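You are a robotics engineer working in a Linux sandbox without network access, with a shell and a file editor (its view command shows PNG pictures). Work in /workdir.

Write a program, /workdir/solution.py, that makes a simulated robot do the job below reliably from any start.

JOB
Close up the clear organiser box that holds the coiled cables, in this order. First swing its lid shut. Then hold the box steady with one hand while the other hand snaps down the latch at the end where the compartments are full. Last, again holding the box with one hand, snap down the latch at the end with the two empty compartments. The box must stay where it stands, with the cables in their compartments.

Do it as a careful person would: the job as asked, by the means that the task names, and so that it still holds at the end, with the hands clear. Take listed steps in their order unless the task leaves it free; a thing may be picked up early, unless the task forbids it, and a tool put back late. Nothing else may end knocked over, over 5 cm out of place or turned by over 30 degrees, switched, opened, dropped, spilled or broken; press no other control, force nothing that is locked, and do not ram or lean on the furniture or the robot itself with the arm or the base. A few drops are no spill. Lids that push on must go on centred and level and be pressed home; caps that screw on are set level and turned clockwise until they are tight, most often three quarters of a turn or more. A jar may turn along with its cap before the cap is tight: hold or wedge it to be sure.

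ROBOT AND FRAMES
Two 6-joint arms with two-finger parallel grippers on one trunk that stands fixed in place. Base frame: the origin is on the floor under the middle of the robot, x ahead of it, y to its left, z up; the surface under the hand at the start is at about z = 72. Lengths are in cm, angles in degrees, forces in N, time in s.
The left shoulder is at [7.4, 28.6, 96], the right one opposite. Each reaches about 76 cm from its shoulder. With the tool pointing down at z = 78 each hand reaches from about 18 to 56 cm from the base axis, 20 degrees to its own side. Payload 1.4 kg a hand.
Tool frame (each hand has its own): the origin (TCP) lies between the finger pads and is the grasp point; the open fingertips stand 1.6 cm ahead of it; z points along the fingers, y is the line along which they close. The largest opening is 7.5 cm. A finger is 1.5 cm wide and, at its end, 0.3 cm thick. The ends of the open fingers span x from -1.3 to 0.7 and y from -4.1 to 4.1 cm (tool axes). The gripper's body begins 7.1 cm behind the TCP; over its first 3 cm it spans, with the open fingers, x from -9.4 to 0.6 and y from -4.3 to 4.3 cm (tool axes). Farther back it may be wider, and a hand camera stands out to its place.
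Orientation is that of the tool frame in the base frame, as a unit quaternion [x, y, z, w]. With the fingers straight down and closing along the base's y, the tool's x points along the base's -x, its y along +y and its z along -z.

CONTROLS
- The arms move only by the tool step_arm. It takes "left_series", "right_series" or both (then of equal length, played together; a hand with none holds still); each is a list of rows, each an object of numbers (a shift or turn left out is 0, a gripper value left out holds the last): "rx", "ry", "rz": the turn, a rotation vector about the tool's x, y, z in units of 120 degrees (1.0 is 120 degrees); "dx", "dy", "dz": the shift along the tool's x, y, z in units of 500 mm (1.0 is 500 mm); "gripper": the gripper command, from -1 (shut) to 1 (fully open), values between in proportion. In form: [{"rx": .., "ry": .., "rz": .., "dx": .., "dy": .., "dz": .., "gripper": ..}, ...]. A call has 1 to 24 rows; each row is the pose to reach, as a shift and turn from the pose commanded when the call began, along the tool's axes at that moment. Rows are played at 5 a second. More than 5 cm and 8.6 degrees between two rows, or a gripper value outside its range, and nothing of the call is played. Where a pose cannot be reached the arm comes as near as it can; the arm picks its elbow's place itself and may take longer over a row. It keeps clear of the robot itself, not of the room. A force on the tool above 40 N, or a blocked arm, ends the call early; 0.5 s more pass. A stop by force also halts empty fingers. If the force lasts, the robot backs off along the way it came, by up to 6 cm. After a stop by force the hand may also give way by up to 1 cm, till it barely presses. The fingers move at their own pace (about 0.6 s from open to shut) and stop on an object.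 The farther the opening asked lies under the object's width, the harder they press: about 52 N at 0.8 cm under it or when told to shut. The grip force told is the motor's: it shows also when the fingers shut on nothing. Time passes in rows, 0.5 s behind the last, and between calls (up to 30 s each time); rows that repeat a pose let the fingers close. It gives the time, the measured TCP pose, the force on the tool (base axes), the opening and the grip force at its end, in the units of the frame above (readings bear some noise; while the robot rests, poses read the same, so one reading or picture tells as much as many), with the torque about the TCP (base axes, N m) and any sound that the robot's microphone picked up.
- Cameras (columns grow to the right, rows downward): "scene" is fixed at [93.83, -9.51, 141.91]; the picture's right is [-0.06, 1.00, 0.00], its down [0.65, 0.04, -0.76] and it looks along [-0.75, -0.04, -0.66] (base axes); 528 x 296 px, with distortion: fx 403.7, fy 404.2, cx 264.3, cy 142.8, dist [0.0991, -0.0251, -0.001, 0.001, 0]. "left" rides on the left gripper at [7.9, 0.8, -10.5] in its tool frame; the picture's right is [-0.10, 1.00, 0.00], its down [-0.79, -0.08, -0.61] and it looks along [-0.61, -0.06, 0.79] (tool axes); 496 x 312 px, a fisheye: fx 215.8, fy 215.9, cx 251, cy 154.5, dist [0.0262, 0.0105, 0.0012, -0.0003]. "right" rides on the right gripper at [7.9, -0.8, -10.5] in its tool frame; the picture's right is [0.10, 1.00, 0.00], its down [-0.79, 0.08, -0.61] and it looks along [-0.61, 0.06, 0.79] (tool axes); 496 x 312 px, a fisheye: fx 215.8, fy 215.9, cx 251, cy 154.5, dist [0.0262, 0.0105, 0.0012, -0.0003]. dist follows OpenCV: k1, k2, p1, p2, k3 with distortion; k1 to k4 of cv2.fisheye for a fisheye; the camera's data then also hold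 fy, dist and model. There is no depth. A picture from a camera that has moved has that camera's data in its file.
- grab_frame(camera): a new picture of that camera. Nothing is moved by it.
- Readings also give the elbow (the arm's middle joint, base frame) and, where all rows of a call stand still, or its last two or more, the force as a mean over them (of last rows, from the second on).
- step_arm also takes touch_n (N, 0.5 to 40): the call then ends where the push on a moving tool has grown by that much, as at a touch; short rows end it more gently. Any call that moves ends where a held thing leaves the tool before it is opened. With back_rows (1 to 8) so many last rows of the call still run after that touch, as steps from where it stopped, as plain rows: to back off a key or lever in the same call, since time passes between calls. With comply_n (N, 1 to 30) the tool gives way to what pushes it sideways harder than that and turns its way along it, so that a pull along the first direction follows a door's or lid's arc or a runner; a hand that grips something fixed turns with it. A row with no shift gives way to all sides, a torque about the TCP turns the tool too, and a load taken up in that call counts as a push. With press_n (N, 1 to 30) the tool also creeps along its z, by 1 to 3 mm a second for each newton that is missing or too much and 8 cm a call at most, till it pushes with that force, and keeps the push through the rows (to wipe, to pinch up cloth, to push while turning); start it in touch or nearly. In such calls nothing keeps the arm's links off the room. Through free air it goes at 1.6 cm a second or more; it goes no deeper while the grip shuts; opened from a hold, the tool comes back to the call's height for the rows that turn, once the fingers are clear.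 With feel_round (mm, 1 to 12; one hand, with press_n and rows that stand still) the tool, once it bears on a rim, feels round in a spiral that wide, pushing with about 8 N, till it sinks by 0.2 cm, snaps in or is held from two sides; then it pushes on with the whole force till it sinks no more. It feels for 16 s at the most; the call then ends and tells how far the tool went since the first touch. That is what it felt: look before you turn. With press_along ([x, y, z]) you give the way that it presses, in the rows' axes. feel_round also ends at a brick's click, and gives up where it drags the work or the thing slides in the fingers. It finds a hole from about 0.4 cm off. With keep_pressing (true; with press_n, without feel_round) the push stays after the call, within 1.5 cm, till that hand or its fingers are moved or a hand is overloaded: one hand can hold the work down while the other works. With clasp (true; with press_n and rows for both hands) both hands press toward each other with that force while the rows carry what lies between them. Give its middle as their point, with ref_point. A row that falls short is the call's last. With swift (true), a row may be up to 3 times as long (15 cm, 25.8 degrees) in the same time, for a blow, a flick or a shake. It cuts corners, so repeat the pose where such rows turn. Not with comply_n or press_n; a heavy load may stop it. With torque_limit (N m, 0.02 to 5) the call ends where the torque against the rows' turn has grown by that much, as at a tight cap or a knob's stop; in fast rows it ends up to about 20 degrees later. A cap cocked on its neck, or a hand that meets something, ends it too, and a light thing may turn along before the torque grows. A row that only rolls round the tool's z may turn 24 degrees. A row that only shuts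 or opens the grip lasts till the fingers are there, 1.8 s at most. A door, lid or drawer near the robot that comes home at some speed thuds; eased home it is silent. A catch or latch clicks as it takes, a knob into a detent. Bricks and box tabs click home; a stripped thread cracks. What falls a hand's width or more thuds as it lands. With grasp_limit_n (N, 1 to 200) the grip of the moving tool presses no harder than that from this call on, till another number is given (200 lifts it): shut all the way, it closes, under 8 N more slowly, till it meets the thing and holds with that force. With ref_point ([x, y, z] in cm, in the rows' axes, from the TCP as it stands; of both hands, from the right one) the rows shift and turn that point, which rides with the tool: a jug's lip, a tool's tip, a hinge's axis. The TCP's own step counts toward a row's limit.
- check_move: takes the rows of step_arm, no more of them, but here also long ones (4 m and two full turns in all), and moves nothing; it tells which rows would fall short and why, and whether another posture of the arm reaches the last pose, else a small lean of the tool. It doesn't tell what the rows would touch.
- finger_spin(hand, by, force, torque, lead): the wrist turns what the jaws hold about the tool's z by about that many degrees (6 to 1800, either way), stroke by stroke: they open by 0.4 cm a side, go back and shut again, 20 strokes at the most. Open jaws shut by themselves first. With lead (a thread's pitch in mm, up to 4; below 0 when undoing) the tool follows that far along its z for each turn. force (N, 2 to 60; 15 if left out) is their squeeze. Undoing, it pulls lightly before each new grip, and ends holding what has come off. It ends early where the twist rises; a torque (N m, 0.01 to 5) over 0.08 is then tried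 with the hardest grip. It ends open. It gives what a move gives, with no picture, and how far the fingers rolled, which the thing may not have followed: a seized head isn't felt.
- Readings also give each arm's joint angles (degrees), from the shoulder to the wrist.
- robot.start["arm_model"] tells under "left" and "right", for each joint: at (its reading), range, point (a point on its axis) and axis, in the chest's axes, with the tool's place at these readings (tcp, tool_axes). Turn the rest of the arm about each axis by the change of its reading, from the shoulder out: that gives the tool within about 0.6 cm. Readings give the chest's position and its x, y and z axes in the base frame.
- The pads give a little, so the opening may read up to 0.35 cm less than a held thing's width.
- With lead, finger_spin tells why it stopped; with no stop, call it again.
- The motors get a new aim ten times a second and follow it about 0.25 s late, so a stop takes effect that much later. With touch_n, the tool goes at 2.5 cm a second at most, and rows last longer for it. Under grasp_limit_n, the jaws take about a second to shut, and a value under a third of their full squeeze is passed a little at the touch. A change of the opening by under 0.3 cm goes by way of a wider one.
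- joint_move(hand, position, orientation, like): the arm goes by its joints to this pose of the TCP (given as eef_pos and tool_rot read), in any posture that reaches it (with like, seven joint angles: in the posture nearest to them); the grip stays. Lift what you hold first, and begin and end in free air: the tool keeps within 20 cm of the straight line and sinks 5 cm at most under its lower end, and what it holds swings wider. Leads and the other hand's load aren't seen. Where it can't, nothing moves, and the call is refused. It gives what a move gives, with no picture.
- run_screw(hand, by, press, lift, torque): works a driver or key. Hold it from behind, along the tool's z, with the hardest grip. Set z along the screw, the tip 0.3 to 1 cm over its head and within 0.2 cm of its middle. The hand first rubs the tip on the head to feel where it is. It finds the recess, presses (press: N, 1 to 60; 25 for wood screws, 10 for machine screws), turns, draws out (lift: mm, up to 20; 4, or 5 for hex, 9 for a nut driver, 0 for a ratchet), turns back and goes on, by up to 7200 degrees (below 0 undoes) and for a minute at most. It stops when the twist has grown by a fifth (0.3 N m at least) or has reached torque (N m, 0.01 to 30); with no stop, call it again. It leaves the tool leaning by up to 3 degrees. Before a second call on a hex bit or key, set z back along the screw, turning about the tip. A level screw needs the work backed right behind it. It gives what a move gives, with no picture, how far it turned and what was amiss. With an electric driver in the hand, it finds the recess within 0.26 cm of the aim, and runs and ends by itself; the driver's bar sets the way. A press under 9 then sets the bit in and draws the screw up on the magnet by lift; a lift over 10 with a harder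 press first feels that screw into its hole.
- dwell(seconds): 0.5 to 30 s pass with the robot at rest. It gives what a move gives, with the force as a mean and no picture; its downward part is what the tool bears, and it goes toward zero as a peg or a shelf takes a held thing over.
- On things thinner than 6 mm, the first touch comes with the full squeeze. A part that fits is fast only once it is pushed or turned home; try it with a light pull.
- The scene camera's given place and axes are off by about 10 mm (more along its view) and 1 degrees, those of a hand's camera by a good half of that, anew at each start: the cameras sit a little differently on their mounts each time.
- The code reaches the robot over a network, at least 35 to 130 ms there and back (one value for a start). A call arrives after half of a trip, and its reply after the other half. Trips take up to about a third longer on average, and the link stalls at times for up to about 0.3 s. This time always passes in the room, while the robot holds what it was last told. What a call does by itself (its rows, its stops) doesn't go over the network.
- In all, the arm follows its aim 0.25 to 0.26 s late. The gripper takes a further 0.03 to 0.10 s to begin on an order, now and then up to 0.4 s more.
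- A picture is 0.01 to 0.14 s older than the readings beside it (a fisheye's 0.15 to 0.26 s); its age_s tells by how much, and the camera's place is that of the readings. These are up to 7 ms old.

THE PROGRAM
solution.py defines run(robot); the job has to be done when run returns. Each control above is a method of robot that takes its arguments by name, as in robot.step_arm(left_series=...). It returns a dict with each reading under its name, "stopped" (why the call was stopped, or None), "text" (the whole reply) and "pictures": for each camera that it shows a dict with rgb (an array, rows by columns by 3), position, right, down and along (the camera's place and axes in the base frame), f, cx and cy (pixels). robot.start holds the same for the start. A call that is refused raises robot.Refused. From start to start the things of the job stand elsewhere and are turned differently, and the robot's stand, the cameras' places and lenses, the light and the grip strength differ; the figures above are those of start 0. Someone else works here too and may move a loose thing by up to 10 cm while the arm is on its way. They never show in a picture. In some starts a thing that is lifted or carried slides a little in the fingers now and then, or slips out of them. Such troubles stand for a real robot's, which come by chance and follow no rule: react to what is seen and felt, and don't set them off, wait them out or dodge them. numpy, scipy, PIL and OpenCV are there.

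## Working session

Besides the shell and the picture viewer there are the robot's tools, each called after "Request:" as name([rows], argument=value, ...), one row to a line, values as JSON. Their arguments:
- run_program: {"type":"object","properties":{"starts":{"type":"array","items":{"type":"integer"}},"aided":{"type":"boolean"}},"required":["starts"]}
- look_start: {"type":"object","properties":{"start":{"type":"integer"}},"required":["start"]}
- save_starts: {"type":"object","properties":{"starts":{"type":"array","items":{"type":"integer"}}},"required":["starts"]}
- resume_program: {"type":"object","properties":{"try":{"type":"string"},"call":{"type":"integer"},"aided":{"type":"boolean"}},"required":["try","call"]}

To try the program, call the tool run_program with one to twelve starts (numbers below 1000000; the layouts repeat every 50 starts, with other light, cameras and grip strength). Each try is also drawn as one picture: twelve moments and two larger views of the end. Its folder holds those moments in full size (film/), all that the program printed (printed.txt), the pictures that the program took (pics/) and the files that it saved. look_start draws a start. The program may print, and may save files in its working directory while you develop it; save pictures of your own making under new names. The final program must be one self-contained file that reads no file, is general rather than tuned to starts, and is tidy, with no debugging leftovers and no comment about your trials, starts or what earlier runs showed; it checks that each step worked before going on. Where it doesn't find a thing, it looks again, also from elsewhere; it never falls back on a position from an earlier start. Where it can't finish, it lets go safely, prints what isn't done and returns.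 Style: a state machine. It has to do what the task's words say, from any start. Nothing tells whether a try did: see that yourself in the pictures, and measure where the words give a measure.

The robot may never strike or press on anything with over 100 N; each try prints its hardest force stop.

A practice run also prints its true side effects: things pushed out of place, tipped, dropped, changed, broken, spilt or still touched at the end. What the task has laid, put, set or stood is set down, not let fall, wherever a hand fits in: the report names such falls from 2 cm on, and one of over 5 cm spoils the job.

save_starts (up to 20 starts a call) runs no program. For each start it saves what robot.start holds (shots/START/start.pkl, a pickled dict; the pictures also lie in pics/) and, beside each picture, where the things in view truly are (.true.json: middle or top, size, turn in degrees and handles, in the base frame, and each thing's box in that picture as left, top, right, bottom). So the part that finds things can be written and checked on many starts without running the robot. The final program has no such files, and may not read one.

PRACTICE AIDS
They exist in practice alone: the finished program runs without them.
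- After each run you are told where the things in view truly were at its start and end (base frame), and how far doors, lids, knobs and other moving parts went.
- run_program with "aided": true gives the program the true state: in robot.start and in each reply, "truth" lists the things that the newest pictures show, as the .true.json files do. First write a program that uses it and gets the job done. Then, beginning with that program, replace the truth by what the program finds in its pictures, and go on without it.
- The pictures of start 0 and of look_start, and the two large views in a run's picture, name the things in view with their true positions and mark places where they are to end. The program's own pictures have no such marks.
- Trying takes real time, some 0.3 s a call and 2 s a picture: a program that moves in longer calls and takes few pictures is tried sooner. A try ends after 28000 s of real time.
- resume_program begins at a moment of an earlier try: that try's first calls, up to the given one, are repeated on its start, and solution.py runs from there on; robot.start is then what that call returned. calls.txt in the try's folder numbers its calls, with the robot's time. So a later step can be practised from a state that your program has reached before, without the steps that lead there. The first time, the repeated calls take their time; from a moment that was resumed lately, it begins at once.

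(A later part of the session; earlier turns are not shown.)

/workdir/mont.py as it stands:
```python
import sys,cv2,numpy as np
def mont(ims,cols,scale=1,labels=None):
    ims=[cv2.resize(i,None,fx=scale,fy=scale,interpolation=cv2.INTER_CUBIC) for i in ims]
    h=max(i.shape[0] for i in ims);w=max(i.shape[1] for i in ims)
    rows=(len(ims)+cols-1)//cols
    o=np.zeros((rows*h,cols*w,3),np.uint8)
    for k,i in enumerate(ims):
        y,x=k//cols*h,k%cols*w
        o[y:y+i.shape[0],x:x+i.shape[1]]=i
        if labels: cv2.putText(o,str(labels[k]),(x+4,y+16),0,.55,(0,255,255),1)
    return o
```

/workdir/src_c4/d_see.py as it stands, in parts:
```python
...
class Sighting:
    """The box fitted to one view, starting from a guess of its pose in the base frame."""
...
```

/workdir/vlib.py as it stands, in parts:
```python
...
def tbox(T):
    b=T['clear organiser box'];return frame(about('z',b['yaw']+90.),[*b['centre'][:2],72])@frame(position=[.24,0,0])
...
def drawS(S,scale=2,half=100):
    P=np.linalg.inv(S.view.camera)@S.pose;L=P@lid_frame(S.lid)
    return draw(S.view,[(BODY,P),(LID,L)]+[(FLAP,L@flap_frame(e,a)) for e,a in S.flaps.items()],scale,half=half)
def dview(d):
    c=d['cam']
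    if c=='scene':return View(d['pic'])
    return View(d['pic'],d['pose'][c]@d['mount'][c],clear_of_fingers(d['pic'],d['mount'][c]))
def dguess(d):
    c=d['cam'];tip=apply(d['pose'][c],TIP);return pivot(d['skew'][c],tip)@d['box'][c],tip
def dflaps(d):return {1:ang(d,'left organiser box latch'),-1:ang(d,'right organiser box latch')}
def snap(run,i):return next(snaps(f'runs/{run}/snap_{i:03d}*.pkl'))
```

Request:
run_program(starts=[0,7], aided=true)

```text
start 0: the program ran to its end; ended at 143 s after 107 calls; force stops 0; side effects: none; picture: runs/018_start0/film.png
truly, at the start (base frame, cm): organiser box lid middle [53.7, -16.9, 81.3], turned to 86.3 degrees (shut 0.0, open 200.0); clear organiser box middle [46.9, -15.1, 73.3], turned -105.0 degrees; coiled ivory cable small plug middle [41.5, -14.5, 73.6], turned 160.0 degrees; coiled ivory cable wide plug middle [45.6, -15.2, 73.5], turned -172.0 degrees; coiled ivory cable middle [44.0, -14.1, 72.7]; back middle coiled white cable wide plug middle [48.7, -16.1, 73.4], turned 26.0 degrees; back middle coiled white cable middle [50.3, -16.2, 72.7]; front left coiled white cable wide plug middle [44.4, -7.4, 73.4], turned 17.0 degrees; back middle coiled white cable small plug middle [51.7, -14.3, 73.5], turned 29.0 degrees; front left coiled white cable middle [45.9, -8.1, 72.7]; back left coiled white cable wide plug middle [51.6, -11.0, 73.4], turned 113.0 degrees; front left coiled white cable small plug middle [47.8, -6.5, 73.4], turned 17.0 degrees; back left coiled white cable small plug middle [50.7, -7.5, 73.5], turned 111.0 degrees; back left coiled white cable middle [52.1, -9.2, 72.7]; right bench drawer middle [24.5, -31.3, 59.3], slid to 0.0 (shut 0.0, open 36.0)
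truly, at the end (base frame, cm): organiser box lid middle [47.1, -15.2, 75.3], turned to -0.0 degrees (shut 0.0, open 200.0); clear organiser box middle [46.9, -15.1, 73.3], turned -105.0 degrees; left organiser box latch middle [42.2, -8.1, 74.4], turned to 0.0 degrees (shut 0.0, open 110.0); coiled ivory cable small plug middle [41.5, -14.6, 73.4], turned 161.0 degrees; coiled ivory cable wide plug middle [45.6, -15.2, 73.5], turned -171.0 degrees; coiled ivory cable middle [44.0, -14.1, 72.7]; back middle coiled white cable wide plug middle [48.8, -16.1, 73.4], turned 27.0 degrees; back middle coiled white cable middle [50.3, -16.2, 72.7]; front left coiled white cable wide plug middle [44.4, -7.5, 73.4], turned 19.0 degrees; back middle coiled white cable small plug middle [51.7, -14.4, 73.4], turned 27.0 degrees; front left coiled white cable middle [45.9, -8.1, 72.7]; back left coiled white cable wide plug middle [51.6, -11.0, 73.4], turned 114.0 degrees; front left coiled white cable small plug middle [48.2, -6.7, 73.4], turned 6.0 degrees; back left coiled white cable small plug middle [50.6, -7.5, 73.4], turned 111.0 degrees; back left coiled white cable middle [52.1, -9.2, 72.7]
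truly, parts that move: organiser box lid turns from 0 (shut) to 200 (open) degrees: 86.3 at the start, -0 to 86.3 on the way, -0 at the end; right bench drawer slides from 0 (shut) to 360 (open) mm: 0 at the start, 0 to 0 on the way, 0 at the end; right organiser box latch turns from 0 (shut) to 110 (open) degrees: 88 at the start, -0 to 88 on the way, 0 at the end; left bench drawer slides from 0 (shut) to 360 (open) mm: 0 at the start, 0 to 0 on the way, 0 at the end; left organiser box latch turns from 0 (shut) to 110 (open) degrees: 88 at the start, -0 to 88 on the way, 0 at the end
The box is closed up.

start 7: the program ran to its end; ended at 171 s after 124 calls; force stops 0; side effects: none; picture: runs/018_start7/film.png
truly, at the start (base frame, cm): organiser box lid middle [47.4, 6.8, 81.3], turned to 86.1 degrees (shut 0.0, open 200.0); clear organiser box middle [40.7, 8.6, 73.3], turned -105.0 degrees; coiled ivory cable small plug middle [35.3, 9.2, 73.5], turned 160.0 degrees; front left coiled white cable wide plug middle [38.1, 16.4, 73.4], turned 16.0 degrees; coiled ivory cable middle [37.7, 9.6, 72.7]; front left coiled white cable middle [39.7, 15.6, 72.7]; coiled ivory cable wide plug middle [39.3, 8.8, 73.3], turned -166.0 degrees; front left coiled white cable small plug middle [41.6, 17.2, 73.3], turned 16.0 degrees; back left coiled white cable small plug middle [44.4, 16.3, 73.5], turned 111.0 degrees; back middle coiled white cable wide plug middle [42.5, 7.7, 73.3], turned 25.0 degrees; back left coiled white cable wide plug middle [45.3, 12.7, 73.4], turned 114.0 degrees; back middle coiled white cable small plug middle [45.3, 9.5, 73.5], turned 31.0 degrees; back left coiled white cable middle [45.9, 14.5, 72.7]; back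 middle coiled white cable middle [44.1, 7.5, 72.7]
truly, at the end (base frame, cm): organiser box lid middle [41.3, 8.2, 75.3], turned to -0.0 degrees (shut 0.0, open 200.0); clear organiser box middle [41.2, 8.3, 73.3], turned -103.0 degrees; left organiser box latch middle [36.0, 15.2, 74.4], turned to 16.0 degrees (shut 0.0, open 110.0); right organiser box latch middle [33.7, 4.2, 74.4], turned to 0.0 degrees (shut 0.0, open 110.0); front left coiled white cable wide plug middle [38.4, 15.8, 73.4], turned 22.0 degrees; front left coiled white cable small plug middle [42.2, 16.7, 73.4], turned 8.0 degrees; coiled ivory cable small plug middle [35.7, 8.6, 73.5], turned 163.0 degrees; coiled ivory cable wide plug middle [39.8, 8.4, 73.3], turned -163.0 degrees; front left coiled white cable middle [39.9, 15.3, 72.7]; back left coiled white cable small plug middle [44.7, 16.1, 73.5], turned 111.0 degrees; coiled ivory cable middle [38.2, 9.2, 72.7]; back left coiled white cable wide plug middle [45.8, 12.5, 73.4], turned 119.0 degrees; back middle coiled white cable wide plug middle [43.0, 7.4, 73.4], turned 29.0 degrees; back middle coiled white cable small plug middle [46.0, 9.2, 73.3], turned 28.0 degrees; back left coiled white cable middle [46.1, 14.3, 72.7]; back middle coiled white cable middle [44.5, 7.3, 72.7]
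truly, parts that move: organiser box lid turns from 0 (shut) to 200 (open) degrees: 86.1 at the start, -0 to 86.1 on the way, -0 at the end; right bench drawer slides from 0 (shut) to 360 (open) mm: 0 at the start, 0 to 0 on the way, 0 at the end; left bench drawer slides from 0 (shut) to 360 (open) mm: 0 at the start, 0 to 0 on the way, 0 at the end; right organiser box latch turns from 0 (shut) to 110 (open) degrees: 88 at the start, -0 to 88 on the way, 0 at the end; left organiser box latch turns from 0 (shut) to 110 (open) degrees: 88 at the start, 16 to 88 on the way, 16 at the end
Setback: the right arm cannot reach its next posture
Setback: the right arm cannot reach its next posture
The box is closed up.
```

```bash
cd /workdir; cat runs/018_start0/log.txt runs/018_start7/log.txt | cut -c1-200
```

```text
== prepare 16.8 [86.3, None, None] d[0. 0.] 0
   survey [ 47.6 -14.2] -14 q0.39 l0.26 f0.14 | [ 48.1 -14.5] -18 q0.54 l0.41 f0.53 | [ 46.6 -17.5] -14 q0.65 l0.62 f0.22 |
== survey 20.8 [86.3, None, None] d[0. 0.] 0 [ 46.77 -17.13] -14.7 true [ 47.13 -15.16] -15.0 lid 86.0 full 0.89
   see 7 right q 0.45 lid 85 chg [-0.36  1.54  1.66] vs true [-0.21 -0.45  1.66] skew [ 3.3 -1.9 -3.6] tilt 30
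      step_arm 38.7 None ['heard: thud']
== shut_lid 38.7 [-0.0, None, 88.0] d[0. 0.] 0
   survey [ 47.5 -14. ] -14 q0.38 l0.26 f0.07 | [ 47.9 -14.8] -20 q0.43 l0.29 f0.18 | [ 46.5 -17.5] -15 q0.48 l0.27 f0.29 |
== survey 45.7 [-0.0, None, 88.0] d[0. 0.] 0 [ 46.76 -16.85] -15.5 true [ 47.13 -15.16] -15.0 lid 0.0 full 1.43
   see 11 left q 0.39 lid -0 chg [ 0.27  0.97 -0.39] vs true [ 0.35 -0.76 -0.39] skew [-1.3 -0.5  1.6] tilt 40
   see 12 right q 0.48 lid -0 chg [-0.39  1.59 -0.09] vs true [-0.02  0.83 -0.09] skew [ 1.7  0.2 -2.6] tilt 10
== approach_latch 62.8 [-0.0, 88.0, 88.0] d[0. 0.] 0
     press right 8.4 [-0.0, 88.0, 88.0] d[0. 0.] 0 [2.67 1.08 3.64] [-0.09 -0.1  -6.15]
     press right 14.0 [-0.0, 88.0, 88.0] d[0. 0.] 0 [2.62 1.01 3.46] [ -0.14  -0.1  -13.26]
== hold_box 68.2 [-0.0, 88.0, 88.0] d[0. 0.] 0 [3.2  1.5  3.25] [2.62 1.01 3.46] [ -0.14  -0.1  -13.26]
   see 13 left q 0.37 lid -0 chg [-0.05  0.1   0.05] vs true [ 0.31 -0.66 -0.34] skew [-0.9 -0.6  1.7] tilt 40
   see 14 left q 0.35 lid -0 chg [-0.04  0.06  0.26] vs true [ 0.27 -0.59 -0.08] skew [-0.5 -0.4  2. ] tilt 40
      step_arm 79.8 None ['heard: click']
== fold_flap 81.9 [-0.0, 16.0, 87.9] d[0. 0.] 0 [-7.73  5.54  1.22]
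     press left 1.0 [-0.0, 15.4, 87.9] d[0. 0.] 0 [-7.44  5.7   1.3 ] [ 2.85 -0.96 -3.19] hold [2.6  0.98 3.47] [ -0.17  -0.06 -13.26]
     press left 2.0 [-0.0, 15.3, 87.9] d[0. 0.] 0 [-7.4   5.71  1.27] [ 3.57 -0.84 -3.35] hold [2.6  0.98 3.47] [ -0.17  -0.06 -13.26]
     press left 3.0 [-0.0, 15.2, 87.9] d[0. 0.] 0 [-7.36  5.74  1.29] [ 4.49 -0.81 -3.77] hold [2.6  0.98 3.46] [ -0.18  -0.06 -13.22]
      step_arm 86.2 None ['heard: click']
     press left 4.0 [-0.0, -0.0, 87.9] d[0. 0.] 0 [-6.97  5.83  1.35] [ 4.67 -0.93 -3.97] hold [2.61 0.99 3.47] [ -0.16  -0.05 -13.28]
== snap_flap 86.2 [-0.0, -0.0, 87.9] d[0. 0.] 0
   see 15 left q 0.41 lid -0 chg [-0.24  0.43  0.23] vs true [ 0.12 -0.33  0.23] skew [-0.3  1.   2.4] tilt 60
   flap 8.0 cam [-6.41 17.4  12.23] [-0.0, 0.0, 87.9] d[0. 0.] 0
== check_latch 99.0 [-0.0, 0.0, 87.9] d[0. 0.] 0 {-1: 88.0, 1: 0.0} 2
   see 16 right q 0.43 lid -0 chg [-0.39  0.52 -0.11] vs true [-0.27  0.2  -0.11] skew [ 4.  -0.6 -2.3] tilt 30
   see 17 left q 0.45 lid 0 chg [ 0.22 -0.45  0.31] vs true [-0.05 -0.25  0.31] skew [ 0.6 -0.5  1.9] tilt 35
== approach_latch 105.5 [-0.0, 0.0, 87.9] d[0. 0.] 0
     press left 4.3 [-0.0, 0.0, 87.9] d[0. 0.] 0 [ 2.58 -1.16  3.57] [ 0.48 -0.36 -3.97]
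     press left 7.2 [-0.0, 0.0, 87.9] d[0. 0.] 0 [ 2.53 -1.03  3.36] [-0.3   0.08 -6.7 ]
== hold_box 113.0 [-0.0, 0.0, 87.9] d[0. 0.] 0 [ 3.2  -1.5   3.25] [ 2.53 -1.03  3.36] [-0.3   0.08 -6.7 ]
   see 18 right q 0.34 lid -0 chg [ 0.03  0.05 -0.02] vs true [-0.23  0.25 -0.13] skew [ 3.7 -0.4 -2.2] tilt 30
   see 19 right q 0.36 lid -0 chg [-0.06  0.09  0.1 ] vs true [-0.29  0.33 -0.03] skew [ 3.2 -0.3 -2.1] tilt 30
      step_arm 122.4 None ['heard: click']
== fold_flap 123.6 [-0.0, 0.0, 15.9] d[0. 0.] 0 [-7.63 -5.59  1.2 ]
     press right 1.0 [-0.0, 0.0, 15.4] d[0. 0.] 0 [-7.53 -5.65  1.1 ] [ 3.76  0.15 -3.6 ] hold [ 2.53 -1.04  3.36] [-0.08 -0.05 -6.96]
     press right 2.0 [-0.0, 0.0, 15.2] d[0. 0.] 0 [-7.5  -5.67  1.1 ] [ 4.65  0.24 -3.97] hold [ 2.54 -1.03  3.36] [-0.05 -0.07 -7.  ]
     press right 3.0 [-0.0, 0.0, 14.0] d[0. 0.] 0 [-7.44 -5.68  1.08] [ 4.88  0.11 -3.8 ] hold [ 2.55 -1.04  3.36] [-0.23  0.04 -6.81]
      step_arm 127.7 None ['heard: click']
     press right 4.0 [-0.0, 0.0, -0.0] d[0. 0.] 0 [-7.09 -5.64  1.18] [ 4.08  0.17 -2.49] hold [ 2.56 -1.04  3.36] [-0.2   0.02 -6.85]
== snap_flap 127.7 [-0.0, 0.0, -0.0] d[0. 0.] 0
   see 20 right q 0.40 lid -0 chg [0.21 0.22 0.23] vs true [-0.05  0.41  0.23] skew [ 4.1 -0.5 -1.3] tilt 50
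   flap 10.0 cam [ -8.   -16.33  13.25] [-0.0, 0.0, 0.0] d[0. 0.] 0
== check_latch 140.8 [-0.0, 0.0, 0.0] d[0. 0.] 0 {1: 0.0, -1: 0.0} 2
END 142.5 [-0.0, 0.0, 0.0] d[0. 0.] 0
== prepare 15.9 [86.1, None, None] d[ 0. -0.] 0
   survey [36.3 10.1] -19 q0.38 l0.26 f0.13 | [40.8  8. ] -16 q0.49 l0.33 f0.29 | [41.7  7.2] -16 q0.53 l0.48 f0.27 |
== survey 19.5 [86.1, None, None] d[ 0. -0.] 0 [41.29  7.52] -15.7 true [40.93  8.54] -15.0 lid 86.0 full 0.69
   see 7 right q 0.36 lid 86 chg [-0.42  0.29  0.7 ] vs true [ 0.2  -0.59  0.7 ] skew [ 1.  -0.6 -0.2] tilt 30
      step_arm 37.1 None ['heard: thud']
== shut_lid 37.1 [-0.0, None, 88.0] d[ 0. -0.] 0
   survey [35.9 10.4] -19 q0.39 l0.34 f0.09 | [40.8  7.7] -15 q0.42 l0.28 f0.14 | [41.6  7.6] -16 q0.42 l0.28 f0.12 |
== survey 43.7 [-0.0, None, 88.0] d[ 0. -0.] 0 [40.75  7.99] -16.0 true [40.93  8.54] -15.0 lid 0.0 full 1.05
   see 11 left q 0.46 lid -0 chg [ 0.82  1.43 -2.93] vs true [ 0.81  0.84 -2.93] skew [ 5.6  4.8 -2.2] tilt 30
!! the right arm cannot reach its next posture
== approach_latch 56.8 [-0.0, 88.0, 88.0] d[ 0. -0.] 0
== prepare 56.8 [-0.0, 88.0, 88.0] d[ 0. -0.] 0
   survey [35.   7.3] -17 q0.40 l0.25 f0.06 | [40.5  7.7] -15 q0.37 l0.26 f0.09 | [41.6  7.7] -16 q0.43 l0.30 f0.11 |
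== survey 62.3 [-0.0, 88.0, 88.0] d[ 0. -0.] 0 [40.53  7.62] -15.7 true [40.93  8.54] -15.0 lid 0.0 full 1.32
   see 15 left q 0.46 lid -0 chg [ 0.99  1.86 -2.98] vs true [ 0.86  0.86 -2.98] skew [ 6.   4.6 -2.9] tilt 30
!! the right arm cannot reach its next posture
== approach_latch 75.5 [-0.0, 88.0, 88.0] d[ 0. -0.] 0
== prepare 75.5 [-0.0, 88.0, 88.0] d[ 0. -0.] 0
   survey [42.9 10.4] -21 q0.19 l0.04 f0.01 | [41.  8.] -15 q0.51 l0.39 f0.40 | [41.6  7.6] -16 q0.42 l0.28 f0.12 |
== survey 81.5 [-0.0, 88.0, 88.0] d[ 0. -0.] 0 [41.4   7.78] -15.6 true [40.93  8.54] -15.0 lid 0.0 full 1.84
   see 19 left q 0.46 lid -0 chg [-0.03  1.21 -2.94] vs true [ 0.63  0.6  -2.94] skew [ 5.   5.1 -2.7] tilt 30
   see 20 right q 0.46 lid -0 chg [-0.42 -0.43 -0.06] vs true [ 0.21  0.17 -0.06] skew [0.5 0.1 0. ] tilt 10
== approach_latch 97.4 [-0.0, 88.0, 88.0] d[ 0. -0.] 0
     press right 8.4 [-0.0, 88.0, 88.0] d[ 0. -0.] 0 [ 0.55 -3.5   3.7 ] [-0.06 -0.11 -5.5 ]
     press right 14.0 [-0.0, 88.0, 88.0] d[ 0. -0.] 0 [ 0.49 -3.57  3.54] [  0.04   0.07 -13.8 ]
== hold_box 103.0 [-0.0, 88.0, 88.0] d[ 0. -0.] 0 [ 1.   -3.    3.25] [ 0.49 -3.57  3.54] [  0.04   0.07 -13.8 ]
   see 21 left q 0.43 lid -0 chg [0.05 0.   0.1 ] vs true [ 0.68  0.6  -2.84] skew [ 5.1  5.1 -2.9] tilt 30
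   see 22 left q 0.38 lid -0 chg [ 0.11 -0.19 -0.16] vs true [ 0.8   0.41 -3.  ] skew [ 5.3  5.7 -3. ] tilt 30
      step_arm 117.0 None ['heard: click, click']
== fold_flap 117.0 [-0.0, 16.0, 88.0] d[ 0. -0.] 0 [-7.92  5.65  1.06]
== snap_flap 117.0 [-0.0, 16.0, 88.0] d[ 0. -0.] 0
   see 23 left q 0.30 lid 0 chg [-1.08 -1.75 -3.  ] vs true [-0.47 -1.13 -3.  ] skew [5.4 0.3 1.8] tilt 50
   flap 0.0 cam [-6.5  19.64 14.83] [-0.0, 16.0, 88.0] d[ 0. -0.] 0
== check_latch 129.0 [-0.0, 16.0, 88.0] d[ 0. -0.] 0 {-1: 88.0, 1: 0.0} 2
   see 24 right q 0.41 lid -0 chg [ 0.71  1.22 -0.21] vs true [ 0.26  0.08 -0.21] skew [ 0.3 -0.8 -0.4] tilt 35
   see 25 left q 0.49 lid 0 chg [-0.28  1.41 -0.62] vs true [-0.01  1.49 -0.62] skew [ 4.   4.  -2.4] tilt 10
== approach_latch 135.6 [-0.0, 16.0, 88.0] d[ 0. -0.] 0
     press left 8.4 [-0.0, 16.0, 88.0] d[ 0. -0.] 0 [ 2.61 -1.32  3.63] [-0.1   0.01 -5.5 ]
     press left 14.0 [-0.0, 16.0, 88.0] d[ 0. -0.] 0 [ 2.52 -1.28  3.6 ] [  0.06  -0.   -13.94]
== hold_box 140.9 [-0.0, 16.0, 88.0] d[ 0. -0.] 0 [ 3.2  -1.5   3.25] [ 2.52 -1.28  3.6 ] [  0.06  -0.   -13.94]
   see 26 right q 0.38 lid -0 chg [-0.01 -0.02 -0.05] vs true [ 0.24  0.06 -0.25] skew [ 0.4 -0.9 -0.4] tilt 35
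   see 27 right q 0.35 lid -0 chg [0.01 0.13 0.15] vs true [ 0.25  0.19 -0.1 ] skew [ 0.2 -0.8 -0.3] tilt 35
      step_arm 150.9 None ['heard: click']
== fold_flap 150.9 [-0.0, 16.0, 16.0] d[ 0. -0.] 0 [-7.7  -5.76  1.15]
     press right 1.0 [-0.0, 16.0, 15.7] d[ 0. -0.] 0 [-7.28 -5.88  1.06] [ 1.74  0.58 -1.31] hold [ 2.57 -1.29  3.6 ] [  0.01  -0.02 -13.93]
     press right 2.0 [-0.0, 16.0, 15.6] d[0.1  0.03] 0 [-7.26 -5.88  1.07] [ 2.43  0.35 -1.29] hold [ 2.57 -1.29  3.6 ] [  0.01  -0.02 -13.93]
     press right 3.0 [-0.0, 16.0, 14.4] d[0.1  0.03] 0 [-7.17 -5.9   1.07] [ 2.98  0.11 -1.23] hold [ 2.58 -1.3   3.59] [  0.01  -0.02 -13.92]
     press right 4.0 [-0.0, 16.0, 14.4] d[0.1  0.03] 0 [-7.12 -5.92  1.07] [ 3.89  0.13 -1.86] hold [ 2.62 -1.31  3.6 ] [ -0.03   0.03 -13.82]
     press right 5.0 [-0.0, 16.0, 12.7] d[ 0.34 -0.11] 1 [-6.72 -6.16  1.02] [ 3.76  0.03 -1.75] hold [ 2.86 -1.37  3.53] [ -0.36   0.06 -13.21]
      step_arm 156.7 None ['heard: click']
     press right 6.0 [-0.0, 16.0, -0.0] d[ 0.56 -0.15] 2 [-6.08 -6.44  1.07] [ 2.52 -0.43  0.07] hold [ 3.08 -1.44  3.53] [ -0.52   0.12 -13.04]
== snap_flap 156.7 [-0.0, 16.0, -0.0] d[ 0.56 -0.15] 2
   see 28 right q 0.34 lid -0 chg [ 0.52 -0.23  0.01] vs true [ 0.22 -0.01  0.01] skew [-0.3 -0.9  1.3] tilt 50
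   flap 4.0 cam [ -7.87 -18.61  12.28] [-0.0, 16.0, 0.0] d[ 0.56 -0.15] 2
== check_latch 168.9 [-0.0, 16.0, 0.0] d[ 0.56 -0.15] 2 {1: 0.0, -1: 0.0} 2
END 171.1 [-0.0, 16.0, 0.0] d[ 0.56 -0.15] 2
```

```bash
cd /workdir; grep -n -B1 -A2 "click" runs/015_start7/log.txt | cut -c1-170; grep -n "click" runs/01[0-4]*/log.txt runs/01[0-4]*/printed.txt 2>/dev/null| cut -c1-200 | head -40; cat > t16.py <<'E'
from vlib import *
ims=[];lab=[]
for a in sys.argv[1:]:
    run,i=a.split(':');d=snap(run,int(i));g,tip=dguess(d);tb=tbox(d['truth']);v=dview(d)
    S=Sighting(v,g,tip,3.,2.,d['lid'],d['flaps']);e=1 if d['cam']=='left' else -1
    ims.append(cv2.resize(d['pic']['rgb'][:,:,::-1],(672,423)));lab.append(a)
    ims.append(drawS(S,2.1,100));lab.append(str(dflaps(d)))
cv2.imwrite('v/a.png',mont(ims,4,.8,lab))
E
python t16.py 018_start0:15 018_start0:20 018_start7:23 018_start7:28
```

```text
14-   see 14 left q 0.42 lid -0 chg [ 0.05 -0.22 -0.19] vs true [ 0.9   0.47 -3.06] skew [ 5.9  5.6 -2.3] tilt 30
15:      step_arm 95.9 None ['heard: click, click']
16-== fold_flap 95.9 [-0.0, 0.0, 88.0] d[-0.03  0.1 ] 0 [-7.5   5.47  1.12]
17-     push [-0.0, -0.0, 87.9] d[0.07 0.12] 0 [-7.03  5.44  1.08] [ 2.12 -0.03 -0.03] hold [-0.07  0.   -0.09] [-0.16 -0.26 -8.56]
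--
61-== fold_flap 206.1 [-0.0, 0.0, 26.2] d[1.14 0.  ] 2 [-7.79 -5.79  1.04]
62:      step_arm 207.3 None ['heard: click']
63-     push [-0.0, 0.0, 15.7] d[ 1.36 -0.04] 2 [-6.96 -6.01  1.09] [ 3.09  1.37 -1.34] hold [0.17 0.06 0.  ] [-0.71  0.04 -8.38]
64-     push [-0.0, 0.0, 15.4] d[ 1.36 -0.04] 3 [-6.86 -6.06  1.08] [ 3.66  1.33 -1.26] hold [ 0.22  0.06 -0.01] [-0.93  0.1  -8.16]
--
68-     push [-0.0, 0.0, 15.3] d[ 1.94 -0.29] 5 [-5.94 -6.6   1.08] [4.09 1.23 0.06] hold [ 0.76 -0.17 -0.08] [-5.44  0.75 -5.88]
69:      step_arm 213.1 None ['heard: click']
70-     push [-0.0, 0.0, -0.0] d[ 2.04 -0.26] 5 [-5.48 -6.68  1.1 ] [3.19 0.5  0.7 ] hold [ 0.8  -0.18 -0.09] [-6.16  0.87 -5.55]
71-     push [-0.0, 0.0, 0.0] d[ 2.04 -0.26] 5 [-7.07 -5.97  0.87] [-0.47  0.15  0.39] hold [ 0.89 -0.11 -0.09] [-3.39  0.68 -6.  ]
runs/011_start14/printed.txt:17:    step_arm left 45.5 None ['heard: click']
runs/011_start14/printed.txt:21:    step_arm left 48.8 None ['heard: click']
runs/011_start14/printed.txt:35:    step_arm right 79.9 None ['heard: click']
runs/011_start3/printed.txt:18:    step_arm left 51.5 None ['heard: click']
runs/012_start0/printed.txt:18:    step_arm left 42.7 None ['heard: click']
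runs/012_start0/printed.txt:36:    step_arm left 52.0 None ['heard: click']
runs/012_start0/printed.txt:50:    step_arm right 82.7 None ['heard: click']
runs/012_start15/printed.txt:17:    step_arm left 46.5 None ['heard: click']
runs/012_start7/printed.txt:51:    step_arm right 78.0 None ['heard: click']
runs/012_start7/printed.txt:69:    step_arm right 86.7 None ['heard: click']
```

View /workdir/v/a.png

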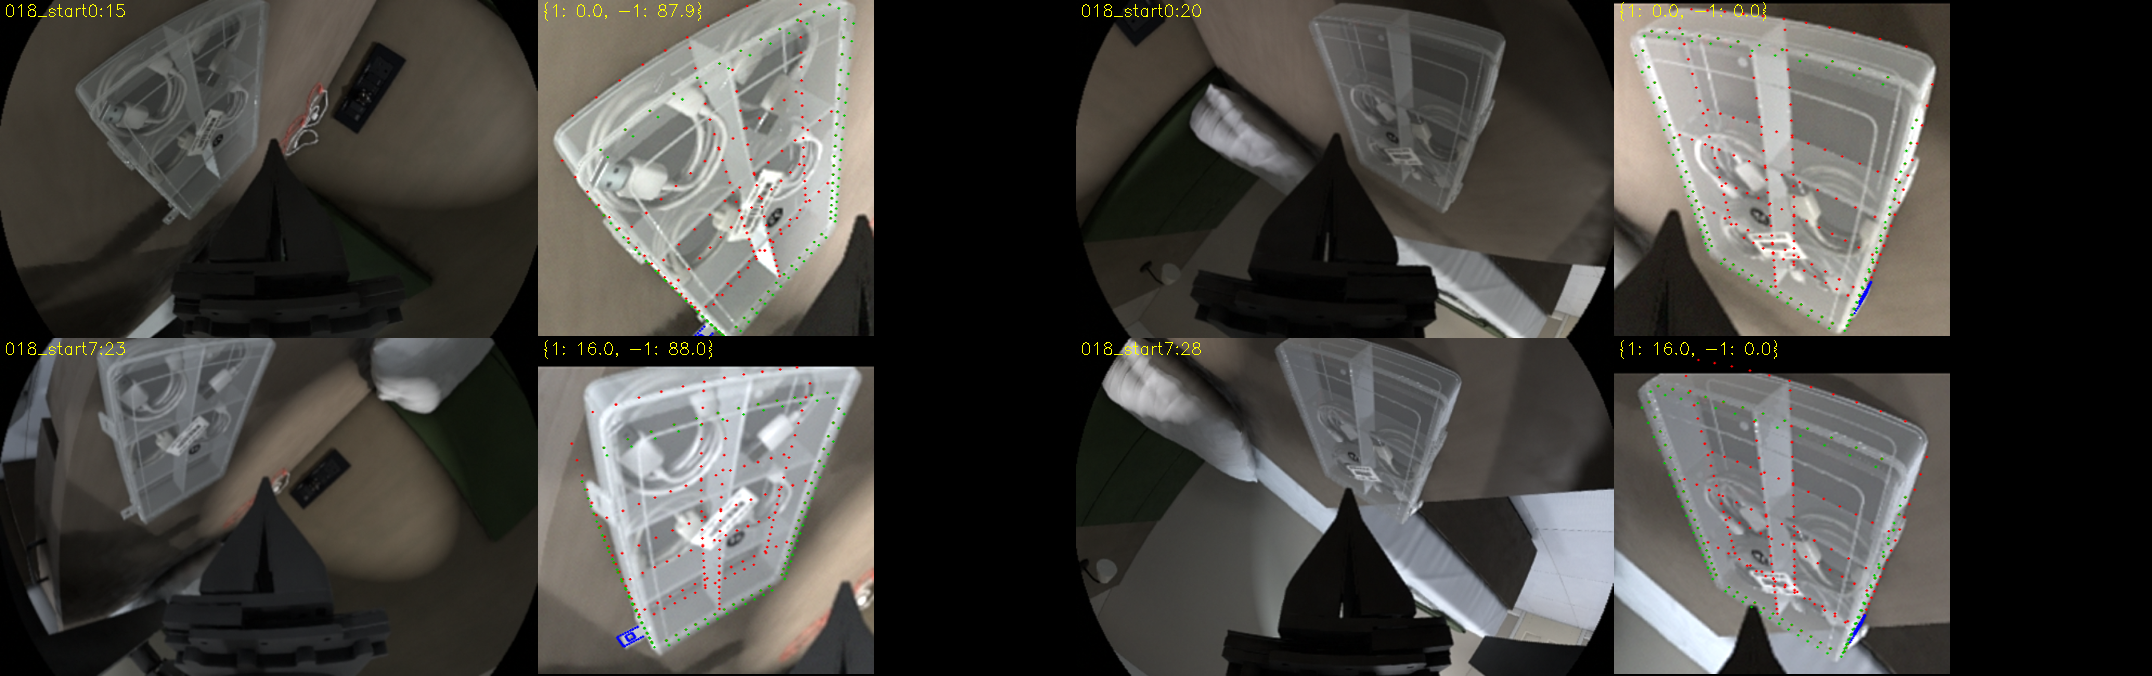

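```bash
cd /workdir; cat > t17.py <<'E'
from vlib import *
ims=[];lab=[]
for a,c in(('018_start0:15',(112,142)),('018_start0:20',(385,105)),('018_start7:23',(98,78)),('018_start7:28',(340,95))):
    run,i=a.split(':');d=snap(run,int(i));im=d['pic']['rgb'][c[1]-30:c[1]+30,c[0]-30:c[0]+30,::-1].astype(float)
    ims.append(cv2.resize((255*im/im.max()).astype(np.uint8),None,fx=7,fy=7,interpolation=cv2.INTER_CUBIC));lab.append(a)
cv2.imwrite('v/a.png',mont(ims,4,1,lab))
E
python t17.py
```

```text
(no output)
```

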